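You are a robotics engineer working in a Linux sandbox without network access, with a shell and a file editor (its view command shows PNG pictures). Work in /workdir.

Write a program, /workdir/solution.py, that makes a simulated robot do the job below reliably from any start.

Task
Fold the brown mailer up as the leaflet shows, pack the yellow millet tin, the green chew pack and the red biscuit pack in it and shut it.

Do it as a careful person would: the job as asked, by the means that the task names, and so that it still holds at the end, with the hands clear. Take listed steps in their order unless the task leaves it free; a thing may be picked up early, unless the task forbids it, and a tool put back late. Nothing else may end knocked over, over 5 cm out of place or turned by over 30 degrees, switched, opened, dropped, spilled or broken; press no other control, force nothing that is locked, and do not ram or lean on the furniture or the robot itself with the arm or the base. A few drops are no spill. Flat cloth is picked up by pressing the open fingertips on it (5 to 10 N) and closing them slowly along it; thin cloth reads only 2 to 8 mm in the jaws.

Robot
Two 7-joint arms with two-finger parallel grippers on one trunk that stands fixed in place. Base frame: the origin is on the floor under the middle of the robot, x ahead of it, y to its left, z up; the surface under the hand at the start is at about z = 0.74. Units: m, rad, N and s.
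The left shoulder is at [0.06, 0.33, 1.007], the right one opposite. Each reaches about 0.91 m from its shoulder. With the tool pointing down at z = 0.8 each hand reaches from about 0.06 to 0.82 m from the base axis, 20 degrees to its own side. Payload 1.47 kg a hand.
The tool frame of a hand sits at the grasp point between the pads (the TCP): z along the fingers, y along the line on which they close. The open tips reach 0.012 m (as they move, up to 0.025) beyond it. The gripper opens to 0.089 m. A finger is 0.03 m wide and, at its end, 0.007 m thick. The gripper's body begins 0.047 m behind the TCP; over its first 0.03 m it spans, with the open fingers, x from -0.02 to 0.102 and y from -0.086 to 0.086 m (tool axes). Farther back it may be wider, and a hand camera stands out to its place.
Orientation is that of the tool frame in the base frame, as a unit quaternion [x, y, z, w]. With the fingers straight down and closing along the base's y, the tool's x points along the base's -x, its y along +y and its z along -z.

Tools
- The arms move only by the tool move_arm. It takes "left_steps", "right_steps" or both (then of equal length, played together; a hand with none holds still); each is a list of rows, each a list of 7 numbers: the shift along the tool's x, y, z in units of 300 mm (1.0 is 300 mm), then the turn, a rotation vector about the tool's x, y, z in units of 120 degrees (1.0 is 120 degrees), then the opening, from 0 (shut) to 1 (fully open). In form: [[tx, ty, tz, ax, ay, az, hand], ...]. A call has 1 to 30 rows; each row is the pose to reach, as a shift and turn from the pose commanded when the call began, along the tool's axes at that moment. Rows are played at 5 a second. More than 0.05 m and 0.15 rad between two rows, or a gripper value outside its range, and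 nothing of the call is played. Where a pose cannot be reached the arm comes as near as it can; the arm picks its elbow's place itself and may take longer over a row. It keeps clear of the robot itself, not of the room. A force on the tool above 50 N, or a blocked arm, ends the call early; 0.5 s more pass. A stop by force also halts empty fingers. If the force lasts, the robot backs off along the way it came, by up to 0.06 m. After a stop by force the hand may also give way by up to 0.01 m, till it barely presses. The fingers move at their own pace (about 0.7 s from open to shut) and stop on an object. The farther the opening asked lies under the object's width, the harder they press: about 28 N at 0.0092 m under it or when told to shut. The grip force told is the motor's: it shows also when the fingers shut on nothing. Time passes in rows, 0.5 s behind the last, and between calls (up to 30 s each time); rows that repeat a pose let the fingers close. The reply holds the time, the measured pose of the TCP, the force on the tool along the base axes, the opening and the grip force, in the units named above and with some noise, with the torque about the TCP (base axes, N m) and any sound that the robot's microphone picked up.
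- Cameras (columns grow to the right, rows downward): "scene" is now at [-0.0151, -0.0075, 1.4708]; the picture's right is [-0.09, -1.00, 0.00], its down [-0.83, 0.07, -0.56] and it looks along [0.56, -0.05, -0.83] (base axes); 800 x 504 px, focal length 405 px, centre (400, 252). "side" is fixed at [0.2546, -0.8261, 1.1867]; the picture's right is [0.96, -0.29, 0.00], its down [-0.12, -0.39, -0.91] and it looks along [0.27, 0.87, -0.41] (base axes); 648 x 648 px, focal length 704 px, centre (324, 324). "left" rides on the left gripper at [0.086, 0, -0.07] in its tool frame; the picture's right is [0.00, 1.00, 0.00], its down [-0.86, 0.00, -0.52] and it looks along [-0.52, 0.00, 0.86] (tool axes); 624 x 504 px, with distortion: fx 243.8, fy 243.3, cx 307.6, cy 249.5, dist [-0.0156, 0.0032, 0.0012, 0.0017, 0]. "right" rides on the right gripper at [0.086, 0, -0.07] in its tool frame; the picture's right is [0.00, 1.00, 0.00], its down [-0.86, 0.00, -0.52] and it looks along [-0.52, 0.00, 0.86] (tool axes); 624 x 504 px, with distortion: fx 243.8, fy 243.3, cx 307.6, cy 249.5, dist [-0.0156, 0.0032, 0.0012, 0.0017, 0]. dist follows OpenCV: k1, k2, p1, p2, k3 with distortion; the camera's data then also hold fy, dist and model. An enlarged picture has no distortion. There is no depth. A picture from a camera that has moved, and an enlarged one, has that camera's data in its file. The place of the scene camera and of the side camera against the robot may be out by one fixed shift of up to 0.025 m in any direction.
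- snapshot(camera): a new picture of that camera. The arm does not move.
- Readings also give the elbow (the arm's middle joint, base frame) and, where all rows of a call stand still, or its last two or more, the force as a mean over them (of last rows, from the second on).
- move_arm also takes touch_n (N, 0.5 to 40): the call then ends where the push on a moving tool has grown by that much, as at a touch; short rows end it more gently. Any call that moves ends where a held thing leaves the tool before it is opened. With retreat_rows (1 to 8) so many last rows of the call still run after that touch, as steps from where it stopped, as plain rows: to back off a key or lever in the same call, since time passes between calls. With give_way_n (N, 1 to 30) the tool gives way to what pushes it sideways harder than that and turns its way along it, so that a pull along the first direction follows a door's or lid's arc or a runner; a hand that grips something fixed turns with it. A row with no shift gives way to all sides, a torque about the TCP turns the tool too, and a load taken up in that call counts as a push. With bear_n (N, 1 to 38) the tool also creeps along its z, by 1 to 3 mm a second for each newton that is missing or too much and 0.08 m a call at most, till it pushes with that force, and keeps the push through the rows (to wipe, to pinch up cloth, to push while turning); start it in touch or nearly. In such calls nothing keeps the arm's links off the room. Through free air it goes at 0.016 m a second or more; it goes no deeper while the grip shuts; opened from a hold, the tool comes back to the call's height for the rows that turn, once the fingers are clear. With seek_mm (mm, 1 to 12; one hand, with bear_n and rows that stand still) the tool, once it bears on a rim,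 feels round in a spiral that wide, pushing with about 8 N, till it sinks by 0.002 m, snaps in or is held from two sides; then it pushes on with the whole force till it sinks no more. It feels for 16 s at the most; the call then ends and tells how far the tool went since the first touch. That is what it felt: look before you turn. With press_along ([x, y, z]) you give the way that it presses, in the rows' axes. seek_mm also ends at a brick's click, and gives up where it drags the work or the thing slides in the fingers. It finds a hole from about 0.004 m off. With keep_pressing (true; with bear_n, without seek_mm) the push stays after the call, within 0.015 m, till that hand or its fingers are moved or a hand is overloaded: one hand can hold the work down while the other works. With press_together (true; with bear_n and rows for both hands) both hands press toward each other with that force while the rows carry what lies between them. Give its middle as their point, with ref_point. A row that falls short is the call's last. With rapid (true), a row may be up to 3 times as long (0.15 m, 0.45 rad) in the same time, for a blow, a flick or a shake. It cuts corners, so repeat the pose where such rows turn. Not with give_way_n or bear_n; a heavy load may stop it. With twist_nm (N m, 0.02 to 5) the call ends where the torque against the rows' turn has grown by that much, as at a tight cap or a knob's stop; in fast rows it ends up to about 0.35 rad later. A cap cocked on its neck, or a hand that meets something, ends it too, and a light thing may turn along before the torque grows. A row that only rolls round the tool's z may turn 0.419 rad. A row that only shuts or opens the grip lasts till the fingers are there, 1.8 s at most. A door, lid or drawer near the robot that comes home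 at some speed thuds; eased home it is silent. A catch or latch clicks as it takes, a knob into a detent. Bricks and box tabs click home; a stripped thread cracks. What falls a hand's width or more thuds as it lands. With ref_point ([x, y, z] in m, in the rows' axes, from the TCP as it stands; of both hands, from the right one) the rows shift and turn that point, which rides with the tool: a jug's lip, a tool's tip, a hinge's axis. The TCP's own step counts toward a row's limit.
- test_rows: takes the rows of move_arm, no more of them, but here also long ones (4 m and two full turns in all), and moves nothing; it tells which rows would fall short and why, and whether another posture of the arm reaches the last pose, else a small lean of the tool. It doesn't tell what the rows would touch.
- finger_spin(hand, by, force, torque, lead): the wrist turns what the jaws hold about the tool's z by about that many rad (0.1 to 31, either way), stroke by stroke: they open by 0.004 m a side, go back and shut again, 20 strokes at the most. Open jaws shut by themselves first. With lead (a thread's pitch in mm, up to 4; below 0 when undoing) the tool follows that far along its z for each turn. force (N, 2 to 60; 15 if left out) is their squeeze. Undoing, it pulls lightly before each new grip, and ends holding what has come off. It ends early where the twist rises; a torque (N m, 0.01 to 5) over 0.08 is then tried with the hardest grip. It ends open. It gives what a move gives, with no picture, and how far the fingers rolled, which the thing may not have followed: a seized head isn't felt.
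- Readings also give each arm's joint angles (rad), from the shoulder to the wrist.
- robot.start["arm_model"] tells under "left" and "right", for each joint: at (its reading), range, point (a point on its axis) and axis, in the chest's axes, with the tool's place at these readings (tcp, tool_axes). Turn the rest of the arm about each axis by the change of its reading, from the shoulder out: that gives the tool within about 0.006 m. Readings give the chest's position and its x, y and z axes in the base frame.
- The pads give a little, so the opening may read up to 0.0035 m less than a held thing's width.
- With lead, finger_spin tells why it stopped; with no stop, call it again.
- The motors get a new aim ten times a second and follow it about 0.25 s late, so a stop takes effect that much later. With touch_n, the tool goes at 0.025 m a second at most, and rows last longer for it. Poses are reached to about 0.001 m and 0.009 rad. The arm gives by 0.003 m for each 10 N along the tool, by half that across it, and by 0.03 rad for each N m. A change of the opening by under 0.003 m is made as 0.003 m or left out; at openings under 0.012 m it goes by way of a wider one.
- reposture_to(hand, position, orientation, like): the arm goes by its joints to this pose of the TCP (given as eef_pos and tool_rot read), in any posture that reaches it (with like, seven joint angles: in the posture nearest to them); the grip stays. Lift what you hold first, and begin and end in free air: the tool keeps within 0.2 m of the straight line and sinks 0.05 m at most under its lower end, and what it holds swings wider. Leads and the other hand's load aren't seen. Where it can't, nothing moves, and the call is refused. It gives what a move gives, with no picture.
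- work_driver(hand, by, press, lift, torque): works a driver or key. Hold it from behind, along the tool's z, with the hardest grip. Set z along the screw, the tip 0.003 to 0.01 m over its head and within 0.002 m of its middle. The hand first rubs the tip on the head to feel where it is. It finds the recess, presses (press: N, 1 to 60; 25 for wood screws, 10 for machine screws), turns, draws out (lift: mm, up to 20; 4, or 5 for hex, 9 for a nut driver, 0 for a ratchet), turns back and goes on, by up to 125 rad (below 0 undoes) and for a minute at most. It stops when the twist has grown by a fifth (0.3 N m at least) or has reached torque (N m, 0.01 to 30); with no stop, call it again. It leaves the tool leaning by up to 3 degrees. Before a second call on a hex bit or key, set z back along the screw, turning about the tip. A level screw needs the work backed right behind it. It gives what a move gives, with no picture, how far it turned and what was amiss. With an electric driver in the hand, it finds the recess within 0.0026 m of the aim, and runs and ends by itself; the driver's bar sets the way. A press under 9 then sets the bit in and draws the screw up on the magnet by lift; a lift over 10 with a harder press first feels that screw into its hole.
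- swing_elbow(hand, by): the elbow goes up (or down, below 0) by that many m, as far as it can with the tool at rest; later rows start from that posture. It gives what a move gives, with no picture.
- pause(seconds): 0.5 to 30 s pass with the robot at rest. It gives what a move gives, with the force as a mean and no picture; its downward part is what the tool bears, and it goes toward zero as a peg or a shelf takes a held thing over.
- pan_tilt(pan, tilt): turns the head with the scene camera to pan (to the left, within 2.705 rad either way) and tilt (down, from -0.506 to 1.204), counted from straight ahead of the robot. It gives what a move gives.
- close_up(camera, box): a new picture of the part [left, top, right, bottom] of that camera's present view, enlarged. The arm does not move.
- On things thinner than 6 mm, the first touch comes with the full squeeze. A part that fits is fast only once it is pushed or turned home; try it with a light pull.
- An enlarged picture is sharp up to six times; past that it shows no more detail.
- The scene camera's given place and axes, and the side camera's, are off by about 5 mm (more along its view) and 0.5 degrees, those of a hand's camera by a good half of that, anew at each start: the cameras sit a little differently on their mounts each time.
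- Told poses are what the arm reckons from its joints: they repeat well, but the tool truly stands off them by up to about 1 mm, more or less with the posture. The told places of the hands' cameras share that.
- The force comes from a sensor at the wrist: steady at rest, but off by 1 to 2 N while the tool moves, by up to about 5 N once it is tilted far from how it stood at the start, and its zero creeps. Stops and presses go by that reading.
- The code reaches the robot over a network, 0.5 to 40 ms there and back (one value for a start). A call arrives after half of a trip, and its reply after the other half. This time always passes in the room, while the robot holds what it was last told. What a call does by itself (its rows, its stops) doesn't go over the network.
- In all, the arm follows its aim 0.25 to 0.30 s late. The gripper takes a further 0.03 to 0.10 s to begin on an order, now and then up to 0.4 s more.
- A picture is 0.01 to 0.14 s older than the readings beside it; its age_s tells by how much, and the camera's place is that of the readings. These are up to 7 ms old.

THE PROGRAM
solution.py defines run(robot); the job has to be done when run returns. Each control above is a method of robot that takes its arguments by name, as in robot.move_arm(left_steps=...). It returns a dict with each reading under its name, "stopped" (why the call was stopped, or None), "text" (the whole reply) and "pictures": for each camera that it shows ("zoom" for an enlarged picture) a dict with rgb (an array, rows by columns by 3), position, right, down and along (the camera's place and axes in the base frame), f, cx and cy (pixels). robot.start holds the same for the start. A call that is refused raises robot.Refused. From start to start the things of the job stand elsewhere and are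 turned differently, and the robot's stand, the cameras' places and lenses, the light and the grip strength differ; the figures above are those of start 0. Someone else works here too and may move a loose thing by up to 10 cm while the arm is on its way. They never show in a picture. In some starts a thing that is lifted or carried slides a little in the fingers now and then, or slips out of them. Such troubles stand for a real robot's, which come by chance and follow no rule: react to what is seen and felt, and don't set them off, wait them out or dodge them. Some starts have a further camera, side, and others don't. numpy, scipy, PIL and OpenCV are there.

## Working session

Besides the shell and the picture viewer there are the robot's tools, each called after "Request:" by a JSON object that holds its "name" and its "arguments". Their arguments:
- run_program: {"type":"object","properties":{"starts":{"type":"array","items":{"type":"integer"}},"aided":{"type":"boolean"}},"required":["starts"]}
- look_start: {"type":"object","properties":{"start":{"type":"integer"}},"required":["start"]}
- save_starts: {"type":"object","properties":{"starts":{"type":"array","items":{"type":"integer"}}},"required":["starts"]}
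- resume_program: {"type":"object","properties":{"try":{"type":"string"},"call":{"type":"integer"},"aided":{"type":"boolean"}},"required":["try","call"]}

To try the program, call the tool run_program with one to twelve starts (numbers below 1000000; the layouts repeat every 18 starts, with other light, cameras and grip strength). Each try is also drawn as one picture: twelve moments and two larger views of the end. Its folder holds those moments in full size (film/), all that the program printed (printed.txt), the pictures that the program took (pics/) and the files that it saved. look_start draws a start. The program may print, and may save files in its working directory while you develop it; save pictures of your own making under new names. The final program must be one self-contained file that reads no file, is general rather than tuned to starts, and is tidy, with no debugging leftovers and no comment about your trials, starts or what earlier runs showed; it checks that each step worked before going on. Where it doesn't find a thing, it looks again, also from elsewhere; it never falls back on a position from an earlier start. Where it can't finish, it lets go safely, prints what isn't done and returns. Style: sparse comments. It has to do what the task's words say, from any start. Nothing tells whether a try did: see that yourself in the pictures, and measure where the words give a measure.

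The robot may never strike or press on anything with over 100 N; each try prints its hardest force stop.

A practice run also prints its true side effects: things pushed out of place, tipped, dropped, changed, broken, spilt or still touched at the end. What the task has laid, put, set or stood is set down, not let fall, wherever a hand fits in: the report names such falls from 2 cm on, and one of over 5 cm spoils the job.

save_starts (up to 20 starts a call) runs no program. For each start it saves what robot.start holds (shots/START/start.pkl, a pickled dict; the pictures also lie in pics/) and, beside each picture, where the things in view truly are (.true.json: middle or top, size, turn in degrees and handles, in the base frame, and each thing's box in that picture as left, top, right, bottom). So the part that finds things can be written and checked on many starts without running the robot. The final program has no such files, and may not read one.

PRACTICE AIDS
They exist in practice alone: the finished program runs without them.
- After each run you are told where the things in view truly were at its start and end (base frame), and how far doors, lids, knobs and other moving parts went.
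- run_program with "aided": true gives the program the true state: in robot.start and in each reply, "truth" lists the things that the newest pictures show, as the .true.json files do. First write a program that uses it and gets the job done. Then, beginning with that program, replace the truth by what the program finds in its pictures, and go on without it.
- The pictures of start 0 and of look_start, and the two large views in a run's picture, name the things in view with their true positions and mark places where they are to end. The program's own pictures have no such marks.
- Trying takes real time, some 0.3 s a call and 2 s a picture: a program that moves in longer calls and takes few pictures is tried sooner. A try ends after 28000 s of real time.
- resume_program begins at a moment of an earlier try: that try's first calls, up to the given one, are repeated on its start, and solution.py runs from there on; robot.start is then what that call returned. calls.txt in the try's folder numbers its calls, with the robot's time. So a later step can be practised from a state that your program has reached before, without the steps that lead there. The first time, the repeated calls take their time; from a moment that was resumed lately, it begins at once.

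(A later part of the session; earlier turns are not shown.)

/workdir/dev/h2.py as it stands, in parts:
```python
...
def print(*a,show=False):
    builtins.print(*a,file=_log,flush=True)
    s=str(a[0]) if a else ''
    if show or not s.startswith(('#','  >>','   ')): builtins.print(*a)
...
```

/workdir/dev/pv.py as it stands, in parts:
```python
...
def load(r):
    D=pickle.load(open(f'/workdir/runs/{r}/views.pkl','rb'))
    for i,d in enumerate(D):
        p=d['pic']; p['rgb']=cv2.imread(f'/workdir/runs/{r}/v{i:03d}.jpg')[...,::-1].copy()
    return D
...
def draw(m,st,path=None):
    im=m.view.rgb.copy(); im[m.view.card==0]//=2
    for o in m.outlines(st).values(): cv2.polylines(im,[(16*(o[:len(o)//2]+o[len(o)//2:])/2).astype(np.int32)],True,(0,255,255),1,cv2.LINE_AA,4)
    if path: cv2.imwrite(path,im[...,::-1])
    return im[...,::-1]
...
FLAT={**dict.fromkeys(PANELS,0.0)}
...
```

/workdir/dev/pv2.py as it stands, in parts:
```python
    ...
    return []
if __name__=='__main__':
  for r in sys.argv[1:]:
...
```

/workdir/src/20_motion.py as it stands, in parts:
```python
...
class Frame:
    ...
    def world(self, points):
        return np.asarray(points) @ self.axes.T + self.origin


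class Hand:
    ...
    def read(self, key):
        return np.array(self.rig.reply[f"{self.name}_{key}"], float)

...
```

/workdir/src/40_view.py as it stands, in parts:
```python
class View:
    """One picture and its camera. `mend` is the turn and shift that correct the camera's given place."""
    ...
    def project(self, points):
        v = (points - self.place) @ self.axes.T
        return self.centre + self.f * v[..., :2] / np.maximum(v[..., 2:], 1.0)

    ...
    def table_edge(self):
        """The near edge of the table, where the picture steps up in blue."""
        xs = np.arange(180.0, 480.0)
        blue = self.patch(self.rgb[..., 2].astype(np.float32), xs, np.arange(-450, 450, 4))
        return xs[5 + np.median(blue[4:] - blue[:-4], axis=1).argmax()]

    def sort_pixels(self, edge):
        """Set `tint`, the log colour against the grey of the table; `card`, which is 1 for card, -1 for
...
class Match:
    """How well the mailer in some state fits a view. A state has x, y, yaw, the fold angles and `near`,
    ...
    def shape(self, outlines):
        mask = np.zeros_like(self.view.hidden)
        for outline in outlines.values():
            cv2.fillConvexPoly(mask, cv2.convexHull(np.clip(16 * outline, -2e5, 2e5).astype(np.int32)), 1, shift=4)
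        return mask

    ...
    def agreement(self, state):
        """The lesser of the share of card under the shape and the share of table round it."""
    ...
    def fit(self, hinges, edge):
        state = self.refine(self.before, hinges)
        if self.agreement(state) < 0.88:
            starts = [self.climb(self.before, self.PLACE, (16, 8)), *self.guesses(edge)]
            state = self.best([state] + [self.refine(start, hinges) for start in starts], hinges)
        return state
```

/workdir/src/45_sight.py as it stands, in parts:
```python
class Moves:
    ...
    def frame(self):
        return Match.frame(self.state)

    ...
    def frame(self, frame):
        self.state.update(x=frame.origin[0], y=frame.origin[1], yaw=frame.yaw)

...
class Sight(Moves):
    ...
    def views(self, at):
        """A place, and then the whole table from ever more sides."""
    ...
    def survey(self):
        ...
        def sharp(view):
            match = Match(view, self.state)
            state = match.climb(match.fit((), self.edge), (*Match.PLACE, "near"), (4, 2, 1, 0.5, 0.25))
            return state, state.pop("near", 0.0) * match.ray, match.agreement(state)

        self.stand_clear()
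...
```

Request:
{"name": "run_program", "arguments": {"starts": [2,15,16,9], "aided": true}}

```text
start 2: the program ran to its end; ended at 797 s after 427 calls; force stops 0; side effects: none; picture: runs/049_start2/film.png
truly, at the start (base frame, m): brown mailer middle [0.56, -0.095, 0.741], turned -96.0 degrees; yellow millet tin middle [0.591, 0.289, 0.748], turned 29.0 degrees; brown mailer inside top [0.564, -0.095, 0.743], turned -96.0 degrees; green chew pack middle [0.502, -0.398, 0.748], turned -148.0 degrees; red biscuit pack middle [0.663, -0.316, 0.748], turned -102.0 degrees; brown mailer left front ear middle [0.485, 0.034, 0.741], turned to -0.0 degrees (shut 90.0, open 0.0); brown mailer left wall top middle [0.578, 0.072, 0.741], turned to 0.0 degrees (shut 90.0, open 0.0); brown mailer left outer wall middle [0.574, 0.036, 0.741], turned to -0.0 degrees (shut 90.0, open 0.0); brown mailer left inner wall middle [0.582, 0.107, 0.741], turned to 0.0 degrees (shut 90.0, open 0.0); brown mailer front wall middle [0.471, -0.085, 0.741], turned to 0.0 degrees (shut 90.0, open 0.0); brown mailer left back ear middle [0.66, 0.015, 0.741], turned to 0.0 degrees (shut 90.0, open 0.0); brown mailer right inner wall middle [0.538, -0.297, 0.741], turned to 0.0 degrees (shut 90.0, open 0.0); brown mailer right front ear middle [0.459, -0.205, 0.741], turned to -0.0 degrees (shut 90.0, open 0.0); brown mailer right wall top middle [0.542, -0.262, 0.741], turned to 0.0 degrees (shut 90.0, open 0.0); brown mailer right outer wall middle [0.546, -0.226, 0.741], turned to -0.0 degrees (shut 90.0, open 0.0); brown mailer back wall middle [0.649, -0.105, 0.741], turned to -0.0 degrees (shut 90.0, open 0.0)
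truly, at the end (base frame, m): brown mailer middle [0.513, -0.004, 0.741], turned -89.0 degrees; yellow millet tin middle [0.506, -0.007, 0.751], turned -151.0 degrees; brown mailer inside top [0.517, -0.004, 0.743], turned -89.0 degrees; green chew pack middle [0.513, -0.063, 0.751], turned -1.0 degrees; red biscuit pack middle [0.513, 0.056, 0.751], turned 2.0 degrees; brown mailer right wall top middle [0.514, -0.099, 0.807], turned to 90.5 degrees (shut 90.0, open 0.0); brown mailer left wall top middle [0.512, 0.091, 0.808], turned to 87.6 degrees (shut 90.0, open 0.0); brown mailer right front ear middle [0.482, -0.099, 0.773], turned to 89.5 degrees (shut 90.0, open 0.0); brown mailer right outer wall middle [0.514, -0.102, 0.775], turned to 89.6 degrees (shut 90.0, open 0.0); brown mailer right lid wing middle [0.514, -0.091, 0.783], turned to 90.3 degrees (shut 90.0, open 0.0); brown mailer left front ear middle [0.48, 0.091, 0.773], turned to 89.5 degrees (shut 90.0, open 0.0); brown mailer left outer wall middle [0.512, 0.095, 0.775], turned to 89.6 degrees (shut 90.0, open 0.0); brown mailer right inner wall middle [0.513, -0.095, 0.775], turned to 88.9 degrees (shut 90.0, open 0.0); brown mailer left lid wing middle [0.512, 0.083, 0.783], turned to 90.0 degrees (shut 90.0, open 0.0); brown mailer left inner wall middle [0.512, 0.088, 0.775], turned to 91.8 degrees (shut 90.0, open 0.0); brown mailer right back ear middle [0.544, -0.099, 0.773], turned to 89.5 degrees (shut 90.0, open 0.0)
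truly, parts that move: brown mailer left front ear turns from 90 (shut) to 0 (open) degrees: -0 at the start, -4.1 to 167.7 on the way, 89.5 at the end; brown mailer left wall top turns from 90 (shut) to 0 (open) degrees: 0 at the start, -0.6 to 93.1 on the way, 87.6 at the end; brown mailer left outer wall turns from 90 (shut) to 0 (open) degrees: -0 at the start, -0 to 90.4 on the way, 89.6 at the end; brown mailer left inner wall turns from 90 (shut) to 0 (open) degrees: 0 at the start, 0 to 109.2 on the way, 91.8 at the end; brown mailer front wall turns from 90 (shut) to 0 (open) degrees: 0 at the start, 0 to 138.7 on the way, 89.2 at the end; brown mailer left back ear turns from 90 (shut) to 0 (open) degrees: 0 at the start, -13.1 to 160.4 on the way, 89.5 at the end; brown mailer right inner wall turns from 90 (shut) to 0 (open) degrees: 0 at the start, 0 to 108.1 on the way, 88.9 at the end; brown mailer right front ear turns from 90 (shut) to 0 (open) degrees: -0 at the start, -4.1 to 166.3 on the way, 89.5 at the end
0@20 1@61 2@111 3@147 4@178 5@200 6@223 7@258 #285 look v33 0.89 at 504,3,-90 err[-2.2  4.5]/-0.5  | 
8@285 #305 look v38 0.89 at 504,3,-90 err[-2.2  4.5]/-0.5  | 
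9@306 #328 look v44 0.89 at 504,5,-90 err[-2.4  4.5]/-0.4  | 
10@329 #349 look v50 0.89 at 504,5,-90 err[-2.2  4.2]/-0.3  | 
11@350 12@370 13@395 The mailer is folded, packed and shut.
END 427  [array([59.3, -0.6, 11. ]), array([-59.7,   0.6,  11. ]), array([ 3.3, -7. , 11. ])]

start 15: the program ran to its end; ended at 32 s after 25 calls; force stops 0; side effects: none; picture: runs/049_start15/film.png
truly, at the start (base frame, m): brown mailer middle [0.422, -0.068, 0.741], turned -81.0 degrees; yellow millet tin middle [0.531, 0.177, 0.748], turned -142.0 degrees; brown mailer inside top [0.426, -0.067, 0.743], turned -81.0 degrees; green chew pack middle [0.317, -0.425, 0.748], turned 71.0 degrees; red biscuit pack middle [0.643, -0.36, 0.748], turned -33.0 degrees; brown mailer left back ear middle [0.49, 0.065, 0.741], turned to 0.0 degrees (shut 90.0, open 0.0); brown mailer left outer wall middle [0.401, 0.062, 0.741], turned to -0.0 degrees (shut 90.0, open 0.0); brown mailer left wall top middle [0.395, 0.098, 0.741], turned to 0.0 degrees (shut 90.0, open 0.0); brown mailer left inner wall middle [0.389, 0.133, 0.741], turned to 0.0 degrees (shut 90.0, open 0.0); brown mailer back wall middle [0.511, -0.053, 0.741], turned to -0.0 degrees (shut 90.0, open 0.0); brown mailer left lid wing middle [0.579, 0.071, 0.741], turned to 0.0 degrees (shut 90.0, open 0.0); brown mailer left front ear middle [0.316, 0.036, 0.741], turned to -0.0 degrees (shut 90.0, open 0.0); brown mailer lid middle [0.597, -0.039, 0.741], turned to -0.0 degrees (shut 90.0, open 0.0); brown mailer front wall middle [0.334, -0.083, 0.741], turned to 0.0 degrees (shut 90.0, open 0.0); brown mailer right front ear middle [0.355, -0.201, 0.741], turned to -0.0 degrees (shut 90.0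, open 0.0); brown mailer right wall top middle [0.45, -0.233, 0.741], turned to 0.0 degrees (shut 90.0, open 0.0)
truly, at the end (base frame, m): brown mailer middle [0.422, -0.068, 0.741], turned -81.0 degrees; yellow millet tin middle [0.531, 0.177, 0.748], turned -142.0 degrees; brown mailer inside top [0.426, -0.067, 0.743], turned -81.0 degrees; green chew pack middle [0.317, -0.425, 0.748], turned 71.0 degrees; red biscuit pack middle [0.643, -0.36, 0.748], turned -33.0 degrees; brown mailer right wall top middle [0.45, -0.233, 0.741], turned to 0.0 degrees (shut 90.0, open 0.0); brown mailer right inner wall middle [0.456, -0.269, 0.741], turned to 0.0 degrees (shut 90.0, open 0.0); brown mailer right outer wall middle [0.444, -0.198, 0.741], turned to -0.0 degrees (shut 90.0, open 0.0); brown mailer right front ear middle [0.355, -0.201, 0.741], turned to -0.0 degrees (shut 90.0, open 0.0); brown mailer right back ear middle [0.529, -0.172, 0.741], turned to 0.0 degrees (shut 90.0, open 0.0); brown mailer left inner wall middle [0.389, 0.133, 0.741], turned to 0.0 degrees (shut 90.0, open 0.0); brown mailer left wall top middle [0.395, 0.098, 0.741], turned to 0.0 degrees (shut 90.0, open 0.0); brown mailer left back ear middle [0.49, 0.065, 0.741], turned to 0.0 degrees (shut 90.0, open 0.0); brown mailer left outer wall middle [0.401, 0.062, 0.741], turned to -0.0 degrees (shut 90.0, open 0.0); brown mailer right lid wing middle [0.616, -0.149, 0.741], turned to 0.0 degrees (shut 90.0, open 0.0); brown mailer front wall middle [0.334, -0.083, 0.741], turned to 0.0 degrees (shut 90.0, open 0.0)
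truly, parts that move: brown mailer left back ear turns from 90 (shut) to 0 (open) degrees: 0 at the start, 0 to 0 on the way, 0 at the end; brown mailer left outer wall turns from 90 (shut) to 0 (open) degrees: -0 at the start, -0 to -0 on the way, -0 at the end; brown mailer left wall top turns from 90 (shut) to 0 (open) degrees: 0 at the start, 0 to 0 on the way, 0 at the end; brown mailer left inner wall turns from 90 (shut) to 0 (open) degrees: 0 at the start, 0 to 0 on the way, 0 at the end; brown mailer back wall turns from 90 (shut) to 0 (open) degrees: -0 at the start, -0 to -0 on the way, -0 at the end; brown mailer left lid wing turns from 90 (shut) to 0 (open) degrees: 0 at the start, 0 to 0 on the way, 0 at the end; brown mailer left front ear turns from 90 (shut) to 0 (open) degrees: -0 at the start, -0 to -0 on the way, -0 at the end; brown mailer lid turns from 90 (shut) to 0 (open) degrees: -0 at the start, -0 to -0 on the way, -0 at the end
Stopped, as the flat mailer is not to be seen. Not done: making room, raising the front wall, raising the back wall, creasing the long walls, folding the right ears, folding the left ears, rolling the left wall, rolling the right wall, packing the green chew pack, packing the red biscuit pack, packing the yellow millet tin, folding the right wing, folding the left wing and the flap, shutting the lid.
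END 25 LbE=0 Louter=-0 Ltop=0 Linner=0 back=-0 Lwing=0 LfE=-0 lid=-0 front=0 RfE=-0 Rtop=0 Rinner=0 Router=-0 RbE=0 flap=-0 Rwing=0 [array([ 334.9, -162.6,    8. ]), array([324.3, 169.7,   8. ]), array([-223.8,  147.4,    8. ])]

start 16: the program ran to its end; ended at 807 s after 431 calls; force stops 0; side effects: none; picture: runs/049_start16/film.png
truly, at the start (base frame, m): brown mailer middle [0.572, 0.004, 0.741], turned -102.0 degrees; yellow millet tin middle [0.634, 0.356, 0.748], turned -116.0 degrees; brown mailer inside top [0.576, 0.003, 0.743], turned -102.0 degrees; green chew pack middle [0.595, -0.295, 0.748], turned -119.0 degrees; red biscuit pack middle [0.776, -0.224, 0.748], turned 151.0 degrees; brown mailer left front ear middle [0.511, 0.14, 0.741], turned to -0.0 degrees (shut 90.0, open 0.0); brown mailer front wall middle [0.485, 0.022, 0.741], turned to 0.0 degrees (shut 90.0, open 0.0); brown mailer left outer wall middle [0.6, 0.132, 0.741], turned to -0.0 degrees (shut 90.0, open 0.0); brown mailer left wall top middle [0.607, 0.168, 0.741], turned to 0.0 degrees (shut 90.0, open 0.0); brown mailer left inner wall middle [0.615, 0.203, 0.741], turned to 0.0 degrees (shut 90.0, open 0.0); brown mailer right inner wall middle [0.53, -0.195, 0.741], turned to 0.0 degrees (shut 90.0, open 0.0); brown mailer right front ear middle [0.461, -0.095, 0.741], turned to -0.0 degrees (shut 90.0, open 0.0); brown mailer right wall top middle [0.537, -0.16, 0.741], turned to 0.0 degrees (shut 90.0, open 0.0); brown mailer right outer wall middle [0.545, -0.125, 0.741], turned to -0.0 degrees (shut 90.0, open 0.0); brown mailer left back ear middle [0.684, 0.103, 0.741], turned to 0.0 degrees (shut 90.0, open 0.0); brown mailer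 back wall middle [0.66, -0.015, 0.741], turned to -0.0 degrees (shut 90.0, open 0.0)
truly, at the end (base frame, m): brown mailer middle [0.507, -0.002, 0.741], turned -92.0 degrees; yellow millet tin middle [0.506, -0.005, 0.751], turned 57.0 degrees; brown mailer inside top [0.511, -0.002, 0.743], turned -92.0 degrees; green chew pack middle [0.505, -0.061, 0.751], turned -2.0 degrees; red biscuit pack middle [0.508, 0.053, 0.751], turned -1.0 degrees; brown mailer right wall top middle [0.505, -0.097, 0.808], turned to 90.4 degrees (shut 90.0, open 0.0); brown mailer left wall top middle [0.51, 0.094, 0.808], turned to 88.3 degrees (shut 90.0, open 0.0); brown mailer right front ear middle [0.473, -0.096, 0.773], turned to 89.5 degrees (shut 90.0, open 0.0); brown mailer right outer wall middle [0.505, -0.1, 0.775], turned to 89.6 degrees (shut 90.0, open 0.0); brown mailer left front ear middle [0.478, 0.094, 0.773], turned to 89.5 degrees (shut 90.0, open 0.0); brown mailer right lid wing middle [0.505, -0.089, 0.782], turned to 89.9 degrees (shut 90.0, open 0.0); brown mailer left outer wall middle [0.51, 0.097, 0.775], turned to 89.6 degrees (shut 90.0, open 0.0); brown mailer left lid wing middle [0.51, 0.086, 0.783], turned to 89.7 degrees (shut 90.0, open 0.0); brown mailer right inner wall middle [0.505, -0.093, 0.775], turned to 89.0 degrees (shut 90.0, open 0.0); brown mailer left inner wall middle [0.51, 0.09, 0.775], turned to 91.1 degrees (shut 90.0, open 0.0); brown mailer right back ear middle [0.536, -0.098, 0.773], turned to 89.5 degrees (shut 90.0, open 0.0)
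truly, parts that move: brown mailer left front ear turns from 90 (shut) to 0 (open) degrees: -0 at the start, -14.9 to 168 on the way, 89.5 at the end; brown mailer front wall turns from 90 (shut) to 0 (open) degrees: 0 at the start, 0 to 144.2 on the way, 89.3 at the end; brown mailer left outer wall turns from 90 (shut) to 0 (open) degrees: -0 at the start, -0.4 to 90.4 on the way, 89.6 at the end; brown mailer left wall top turns from 90 (shut) to 0 (open) degrees: 0 at the start, -0.5 to 93.3 on the way, 88.3 at the end; brown mailer left inner wall turns from 90 (shut) to 0 (open) degrees: 0 at the start, 0 to 109.6 on the way, 91.1 at the end; brown mailer right inner wall turns from 90 (shut) to 0 (open) degrees: 0 at the start, 0 to 106.1 on the way, 89 at the end; brown mailer right front ear turns from 90 (shut) to 0 (open) degrees: -0 at the start, -14.9 to 167.6 on the way, 89.5 at the end; brown mailer right wall top turns from 90 (shut) to 0 (open) degrees: 0 at the start, 0 to 99.4 on the way, 90.4 at the end
0@20 1@65 2@115 3@156 4@186 5@208 6@231 7@265 8@293 9@316 10@339 11@360 12@380 13@405 The mailer is folded, packed and shut.
END 431  [array([59.4, -0.7, 11. ]), array([-54.7,  -0.8,  11. ]), array([ 3.4, -1.2, 11. ])]

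start 9: the program ran to its end; ended at 31 s after 25 calls; force stops 0; side effects: none; picture: runs/049_start9/film.png
truly, at the start (base frame, m): brown mailer middle [0.621, -0.06, 0.741], turned 107.0 degrees; yellow millet tin middle [0.528, 0.264, 0.748], turned -130.0 degrees; brown mailer inside top [0.617, -0.062, 0.743], turned 107.0 degrees; green chew pack middle [0.514, -0.427, 0.748], turned -33.0 degrees; red biscuit pack middle [0.63, -0.379, 0.748], turned 61.0 degrees; brown mailer left lid wing middle [0.485, -0.22, 0.741], turned to 0.0 degrees (shut 90.0, open 0.0); brown mailer left back ear middle [0.573, -0.201, 0.741], turned to 0.0 degrees (shut 90.0, open 0.0); brown mailer lid middle [0.452, -0.113, 0.741], turned to -0.0 degrees (shut 90.0, open 0.0); brown mailer left inner wall middle [0.682, -0.255, 0.741], turned to 0.0 degrees (shut 90.0, open 0.0); brown mailer left wall top middle [0.671, -0.221, 0.741], turned to 0.0 degrees (shut 90.0, open 0.0); brown mailer left outer wall middle [0.66, -0.186, 0.741], turned to -0.0 degrees (shut 90.0, open 0.0); brown mailer tuck flap middle [0.371, -0.138, 0.741], turned to -0.0 degrees (shut 90.0, open 0.0); brown mailer back wall middle [0.536, -0.087, 0.741], turned to -0.0 degrees (shut 90.0, open 0.0); brown mailer right lid wing middle [0.418, -0.007, 0.741], turned to 0.0 degrees (shut 90.0, open 0.0); brown mailer right back ear middle [0.501, 0.028, 0.741], turned to 0.0 degrees (shut 90.0, open 0.0); brown mailer left front ear middle [0.741, -0.149, 0.741], turned to -0.0 degrees (shut 90.0, open 0.0)
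truly, at the end (base frame, m): brown mailer middle [0.621, -0.06, 0.741], turned 107.0 degrees; yellow millet tin middle [0.528, 0.264, 0.748], turned -130.0 degrees; brown mailer inside top [0.617, -0.062, 0.743], turned 107.0 degrees; green chew pack middle [0.514, -0.427, 0.748], turned -33.0 degrees; red biscuit pack middle [0.63, -0.379, 0.748], turned 61.0 degrees; brown mailer left lid wing middle [0.485, -0.22, 0.741], turned to 0.0 degrees (shut 90.0, open 0.0); brown mailer left back ear middle [0.573, -0.201, 0.741], turned to 0.0 degrees (shut 90.0, open 0.0); brown mailer tuck flap middle [0.371, -0.138, 0.741], turned to -0.0 degrees (shut 90.0, open 0.0); brown mailer lid middle [0.452, -0.113, 0.741], turned to -0.0 degrees (shut 90.0, open 0.0); brown mailer right inner wall middle [0.561, 0.134, 0.741], turned to 0.0 degrees (shut 90.0, open 0.0); brown mailer back wall middle [0.536, -0.087, 0.741], turned to -0.0 degrees (shut 90.0, open 0.0); brown mailer right wall top middle [0.571, 0.1, 0.741], turned to 0.0 degrees (shut 90.0, open 0.0); brown mailer left outer wall middle [0.66, -0.186, 0.741], turned to -0.0 degrees (shut 90.0, open 0.0); brown mailer left wall top middle [0.671, -0.221, 0.741], turned to 0.0 degrees (shut 90.0, open 0.0); brown mailer right outer wall middle [0.582, 0.065, 0.741], turned to -0.0 degrees (shut 90.0, open 0.0); brown mailer right back ear middle [0.501, 0.028, 0.741], turned to 0.0 degrees (shut 90.0, open 0.0)
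truly, parts that move: brown mailer left lid wing turns from 90 (shut) to 0 (open) degrees: 0 at the start, 0 to 0 on the way, 0 at the end; brown mailer left back ear turns from 90 (shut) to 0 (open) degrees: 0 at the start, 0 to 0 on the way, 0 at the end; brown mailer lid turns from 90 (shut) to 0 (open) degrees: -0 at the start, -0 to -0 on the way, -0 at the end; brown mailer left inner wall turns from 90 (shut) to 0 (open) degrees: 0 at the start, 0 to 0 on the way, 0 at the end; brown mailer left wall top turns from 90 (shut) to 0 (open) degrees: 0 at the start, 0 to 0 on the way, 0 at the end; brown mailer left outer wall turns from 90 (shut) to 0 (open) degrees: -0 at the start, -0 to -0 on the way, -0 at the end; brown mailer tuck flap turns from 90 (shut) to 0 (open) degrees: -0 at the start, -0 to -0 on the way, -0 at the end; brown mailer back wall turns from 90 (shut) to 0 (open) degrees: -0 at the start, -0 to -0 on the way, -0 at the end
Stopped, as the flat mailer is not to be seen. Not done: making room, raising the front wall, raising the back wall, creasing the long walls, folding the right ears, folding the left ears, rolling the left wall, rolling the right wall, packing the green chew pack, packing the red biscuit pack, packing the yellow millet tin, folding the right wing, folding the left wing and the flap, shutting the lid.
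END 25 Lwing=0 LbE=0 lid=-0 Linner=0 Ltop=0 Louter=-0 flap=-0 back=-0 Rwing=0 RbE=0 LfE=-0 Rtop=0 Rinner=0 Router=-0 RfE=-0 [array([-318.6,  210.7,    8. ]), array([-307.1,   85.7,    8. ]), array([337.3,  -7.3,   8. ])]
```

```bash
cd /workdir && ls runs/049_start15/pics | head -20; cat runs/049_start15/log.txt | head; cat > /tmp/s.py <<'E'
exec(open('/workdir/dev/pv.py').read())
import json
def pic(f):
    j=json.load(open(f[:-4]+'.json')); j['rgb']=cv2.imread(f)[...,::-1].copy(); return j
ims=[]
for r in ('049_start15','049_start9'):
    fs=sorted(glob.glob(f'/workdir/runs/{r}/pics/*.png')); a=[f for f in fs if 'scene' in f][-1]; z=[f for f in fs if 'zoom' in f][-1]
    B=View(pic(a)); e=B.table_edge(); B.sort_pixels(e); st={**FLAT,'x':500.,'y':0.,'yaw':-90.}; M=Match(B,st); st=M.fit((),e); print(e,st['x'],st['y'],st['yaw'],M.agreement(st))
    v=View(pic(z)); v.sort_pixels(e); M2=Match(v,st); s2=M2.fit((),e); print(M2.agreement(s2))
    for m,s in ((M,st),(M2,s2)):
        im=draw(m,s).copy(); im[m.view.card>0,2]=255; ims.append(cv2.resize(im,(800,500)))
cv2.imwrite('/tmp/a.png',np.vstack([np.hstack(ims[:2]),np.hstack(ims[2:])]))
E
python3 /tmp/s.py
```

```text
000_left.json
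000_left.png
000_right.json
000_right.png
000_scene.json
000_scene.png
000_side.json
000_side.png
010_scene.json
010_scene.png
011_zoom.json
011_zoom.png
013_scene.json
013_scene.png
014_zoom.json
014_zoom.png
016_scene.json
016_scene.png
017_zoom.json
017_zoom.png
Stopped, as the flat mailer is not to be seen. Not done: making room, raising the front wall, raising the back wall, creasing the long walls, folding the right ears, folding the left ears, rolling the left wall, rolling the right wall, packing the green chew pack, packing the red biscuit pack, packing the yellow millet tin, folding the right wing, folding the left wing and the flap, shutting the lid.
#25 CHECK end d[12.6  0.4]/-0.2 
END 25 LbE=0 Louter=-0 Ltop=0 Linner=0 back=-0 Lwing=0 LfE=-0 lid=-0 front=0 RfE=-0 Rtop=0 Rinner=0 Router=-0 RbE=0 flap=-0 Rwing=0 [array([ 334.9, -162.6,    8. ]), array([324.3, 169.7,   8. ]), array([-223.8,  147.4,    8. ])]
242.0 419.04212542987875 -55.6763664888891 -80.39999999999999 0.8388804841149773
0.81564767279053
324.0 649.883296502132 -70.62530819157065 -253.4 0.8848080133555927
0.8425540595675235
```

View /tmp/a.png

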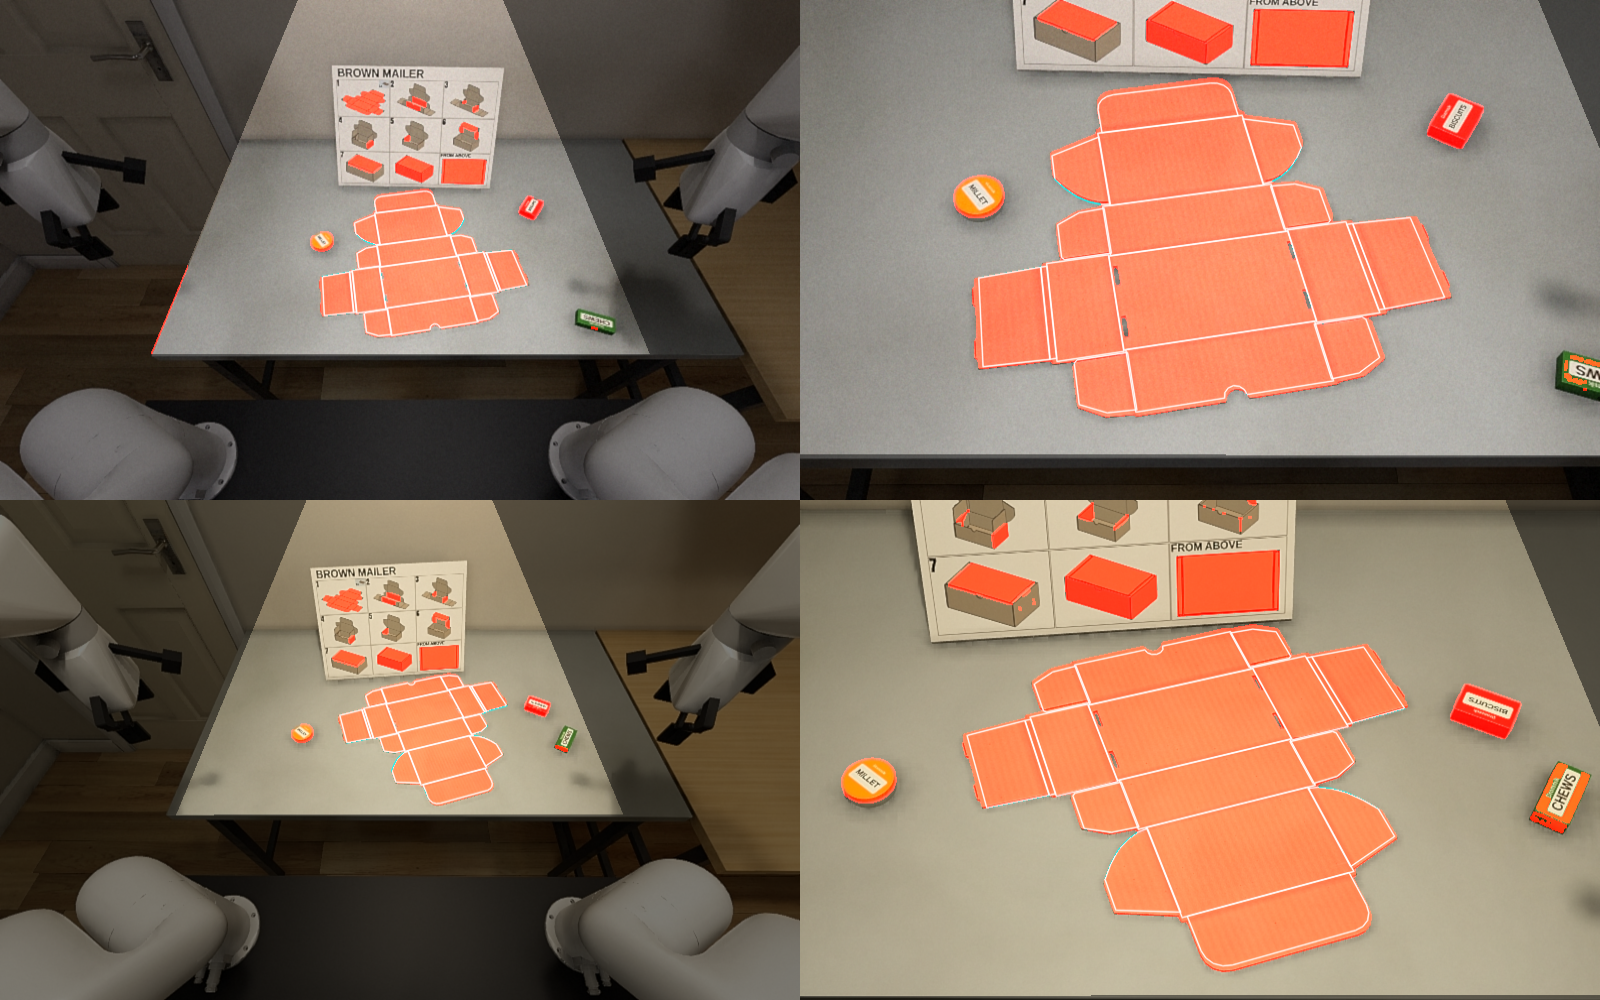

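```bash
cd /workdir && python3 - <<'E'
p='src/45_sight.py'; s=open(p).read()
s=s.replace('''            return state, state.pop("near", 0.0) * match.ray, match.agreement(state)
''','''            return {**state, "near": 0.0}, state.get("near", 0.0) * match.ray, match.agreement(state)
''')
open(p,'w').write(s)
E
cat > dev/ov.py <<'E'
# ov.py RUN ids...: overlays of logged looks -> /tmp/a.png
exec(open('/workdir/dev/pv.py').read())
def load2(r):
    D=pickle.load(open(f'/workdir/runs/{r}/views.pkl','rb'))
    for i,d in enumerate(D): d['i']=i; d['r']=r
    return D
def view_of(d):
    v=View({**d['pic'],'rgb':cv2.imread(f"/workdir/runs/{d['r']}/v{d['i']:03d}.jpg")[...,::-1].copy()}); v.hidden=cv2.imdecode(d['hidden'],0); v.sort_pixels(d['edge']); return v
def sheet(ims,W=580,H=480):
    out=[]
    for t,a in ims:
        s=min(W/a.shape[1],H/a.shape[0]); a=cv2.resize(a,None,fx=s,fy=s,interpolation=cv2.INTER_AREA)[:H,:W]
        a=np.pad(a,((0,H-a.shape[0]),(0,W-a.shape[1]),(0,0))); cv2.putText(a,t,(4,16),0,0.5,(0,255,255),1); out.append(a)
    n=min(1760//W,len(out))
    while len(out)%n: out.append(out[0]*0)
    cv2.imwrite('/tmp/a.png',np.vstack([np.hstack(out[k:k+n]) for k in range(0,len(out),n)]))
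if __name__=='__main__':
    ims=[]
    for a in sys.argv[1:]:
        if '_' in a: D=load2(a); continue
        d=D[int(a)]; v=view_of(d)
        if 'state' in d:
            M=Match(v,d['state']); im=draw(M,d['state']); c=v.project(Match.frame(d['state']).world((0,50,50))).astype(int); h=int(200/M.pixel)
            im=im[max(0,c[1]-h):c[1]+h,max(0,c[0]-int(1.25*h)):c[0]+int(1.25*h)]
        else: im=v.rgb[...,::-1]
        ims.append((f"{a} {d['tag']}",np.ascontiguousarray(im)))
    sheet(ims)
E
grep -E "look|survey" runs/049_start2/log.txt | cut -c1-150; python3 dev/ov.py 049_start2 30 33 38
```

```text
#20 survey 0.98 [np.float64(0.97), np.float64(0.97)] [-4.8  0.8  5.7] [array([-1.2,  1.6,  5.6]), array([ 0.7, -1.7,  5.7])] d[2.6 9.2]/0.3 
#61 look v16 0.98 at 560,-97,-96 err[1.8 0.6]/0.0  | 
#73 look v17 0.93 at 491,-51,-92 err[1.4 0.5]/-0.0  | 
#82 look v18 0.93 at 479,-42,-90 err[0.3 0.7]/-0.0  | 
#92 look v19 0.97 at 479,-43,-90 err[1.5 0.3]/0.1  | 
#111 look v20 0.93 at 479,-43,-89 err[ 2.  -1.4]/0.6  | front=48
#116 look v21 0.94 at 480,-45,-89 err[ 2.9 -1.2]/0.4  | 
#147 look v22 0.94 at 478,-45,-89 err[ 3.  -3.1]/1.2  | back=48
#153 look v23 0.91 at 480,-45,-89 err[ 2.3 -1.2]/0.2  | back=45 front=48
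#164 look v24 0.94 at 482,-44,-90 err[2.3 1.2]/0.1  | back=78 front=45
#178 look v25 0.97 at 501,-46,-85 err[1.3 0.4]/-0.6  | back=75 front=75
#183 look v26 0.98 at 501,0,-90 err[1.5 0.8]/0.0  | back=72
#200 look v27 0.97 at 500,2,-90 err[ 1.1 -1. ]/-0.2  | back=66 front=78 RbE=81 RfE=81
#205 look v28 0.99 at 499,0,-90 err[-0.5 -1.2]/-0.2  | back=66
#223 look v29 0.95 at 502,1,-89 err[0.6 0.2]/0.7  | back=66 front=63 LbE=81 LfE=84
#235 look v30 0.98 at 502,2,-89 err[0.3 0. ]/0.1  | back=81 front=87
#258 look v31 0.91 at 503,1,-89 err[1.2 2.4]/-0.3  | back=87 front=84
#262 look v32 0.98 at 500,-3,-89 err[ 3.2 -0.2]/0.2  | back=84 front=87
#285 look v33 0.89 at 504,3,-90 err[-2.2  4.5]/-0.5  | 
#296 look v36 0.93 at 501,3,-91 err[-2.4  0.5]/-1.1  | 
#305 look v38 0.89 at 504,3,-90 err[-2.2  4.5]/-0.5  | 
#319 look v42 0.98 at 500,3,-90 err[-2.8 -0.3]/-0.9  | 
#328 look v44 0.89 at 504,5,-90 err[-2.4  4.5]/-0.4  | 
#340 look v48 0.94 at 500,5,-89 err[-1.6 -0. ]/0.5  | 
#349 look v50 0.89 at 504,5,-90 err[-2.2  4.2]/-0.3  | 
#356 look v52 0.93 at 505,4,-89 err[-1.5  0.1]/0.9  | 
#370 look v53 0.87 at 507,5,-91 err[-2.4  2.6]/-1.2  | Rwing=90
#374 look v54 0.95 at 506,5,-92 err[-2.6 -0.5]/-1.5  | 
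#395 look v55 0.93 at 508,4,-90 err[-2.5  1.2]/0.6  | flap=51 Lwing=93
#406 look v56 0.94 at 509,-2,-89 err[-2.5  1.5]/0.7  | 
#427 look v57 0.97 at 513,-2,-89 err[-2.1  0.2]/0.8  | lid=93 flap=87
```

View /tmp/a.png

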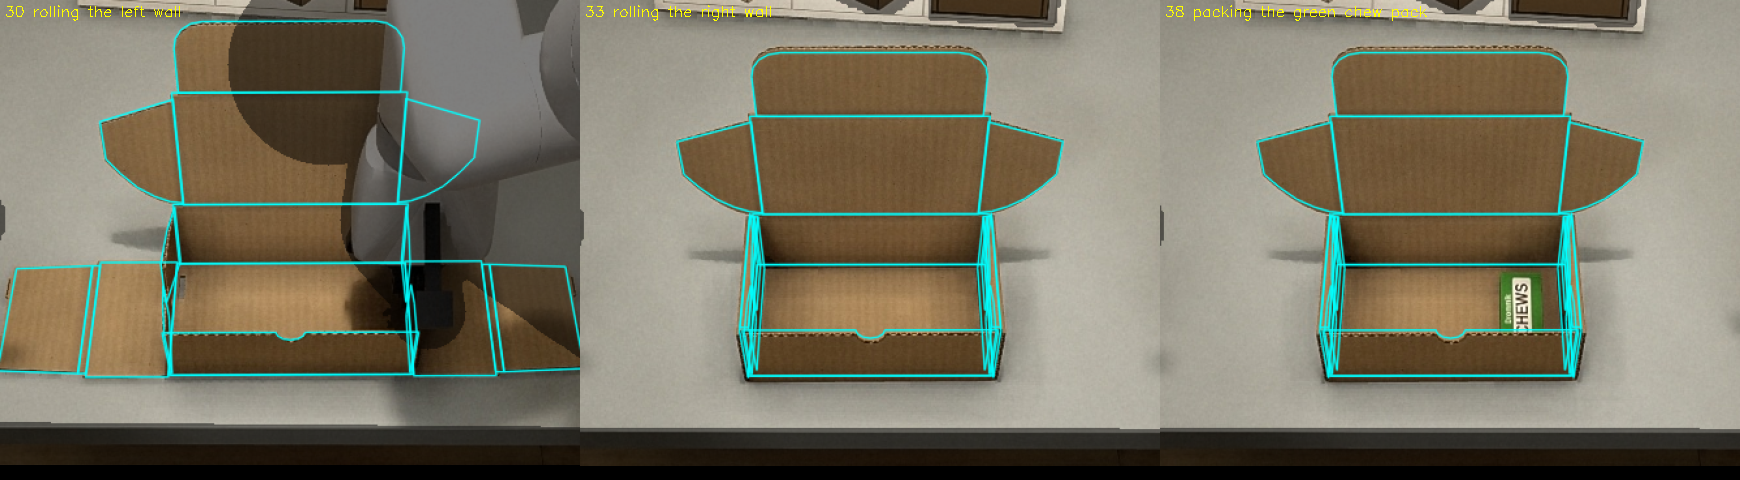

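```bash
cd /workdir && cat mk.sh && wc -l src/* dev/*.py && ls runs | tail
```

```text
#!/bin/bash
# no args: the final program; "dev [files]": with the logging harness
cd /workdir
if [ -n "$1" ]; then shift; cat src/*.py dev/model.py dev/harness.py dev/h2.py "$@" > solution.py; else cat src/*.py | grep -v '# dev$' > solution.py; fi
python3 -m py_compile solution.py && wc -l solution.py
    61 src/10_head.py
   209 src/20_motion.py
    61 src/30_blank.py
   184 src/40_view.py
   194 src/45_sight.py
    71 src/50_grips.py
   208 src/60_fold.py
    66 src/70_lid.py
   121 src/80_goods.py
   178 src/90_job.py
    16 dev/c1.py
    10 dev/c2.py
    23 dev/clr.py
    21 dev/e1.py
    18 dev/e10.py
    16 dev/e11.py
    17 dev/e2.py
    20 dev/e3.py
    27 dev/e4.py
    31 dev/e5.py
    34 dev/e6.py
    14 dev/e7.py
    14 dev/e8.py
    19 dev/e9.py
    23 dev/edges.py
     8 dev/fm.py
    51 dev/h2.py
    92 dev/harness.py
    45 dev/ik.py
     6 dev/ik2.py
    82 dev/lib0.py
    68 dev/model.py
    11 dev/mont.py
    10 dev/mv.py
    35 dev/off.py
    27 dev/ov.py
    43 dev/p1.py
    34 dev/pv.py
    44 dev/pv2.py
    18 dev/pv3.py
    15 dev/rect.py
     4 dev/res.py
    18 dev/sil.py
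     3 dev/t1.py
     6 dev/t2.py
    13 dev/t3.py
    12 dev/tops.py
  2301 total
048_start1
048_start14
048_start15
048_start16
048_start6
048_start9
049_start15
049_start16
049_start2
049_start9
```

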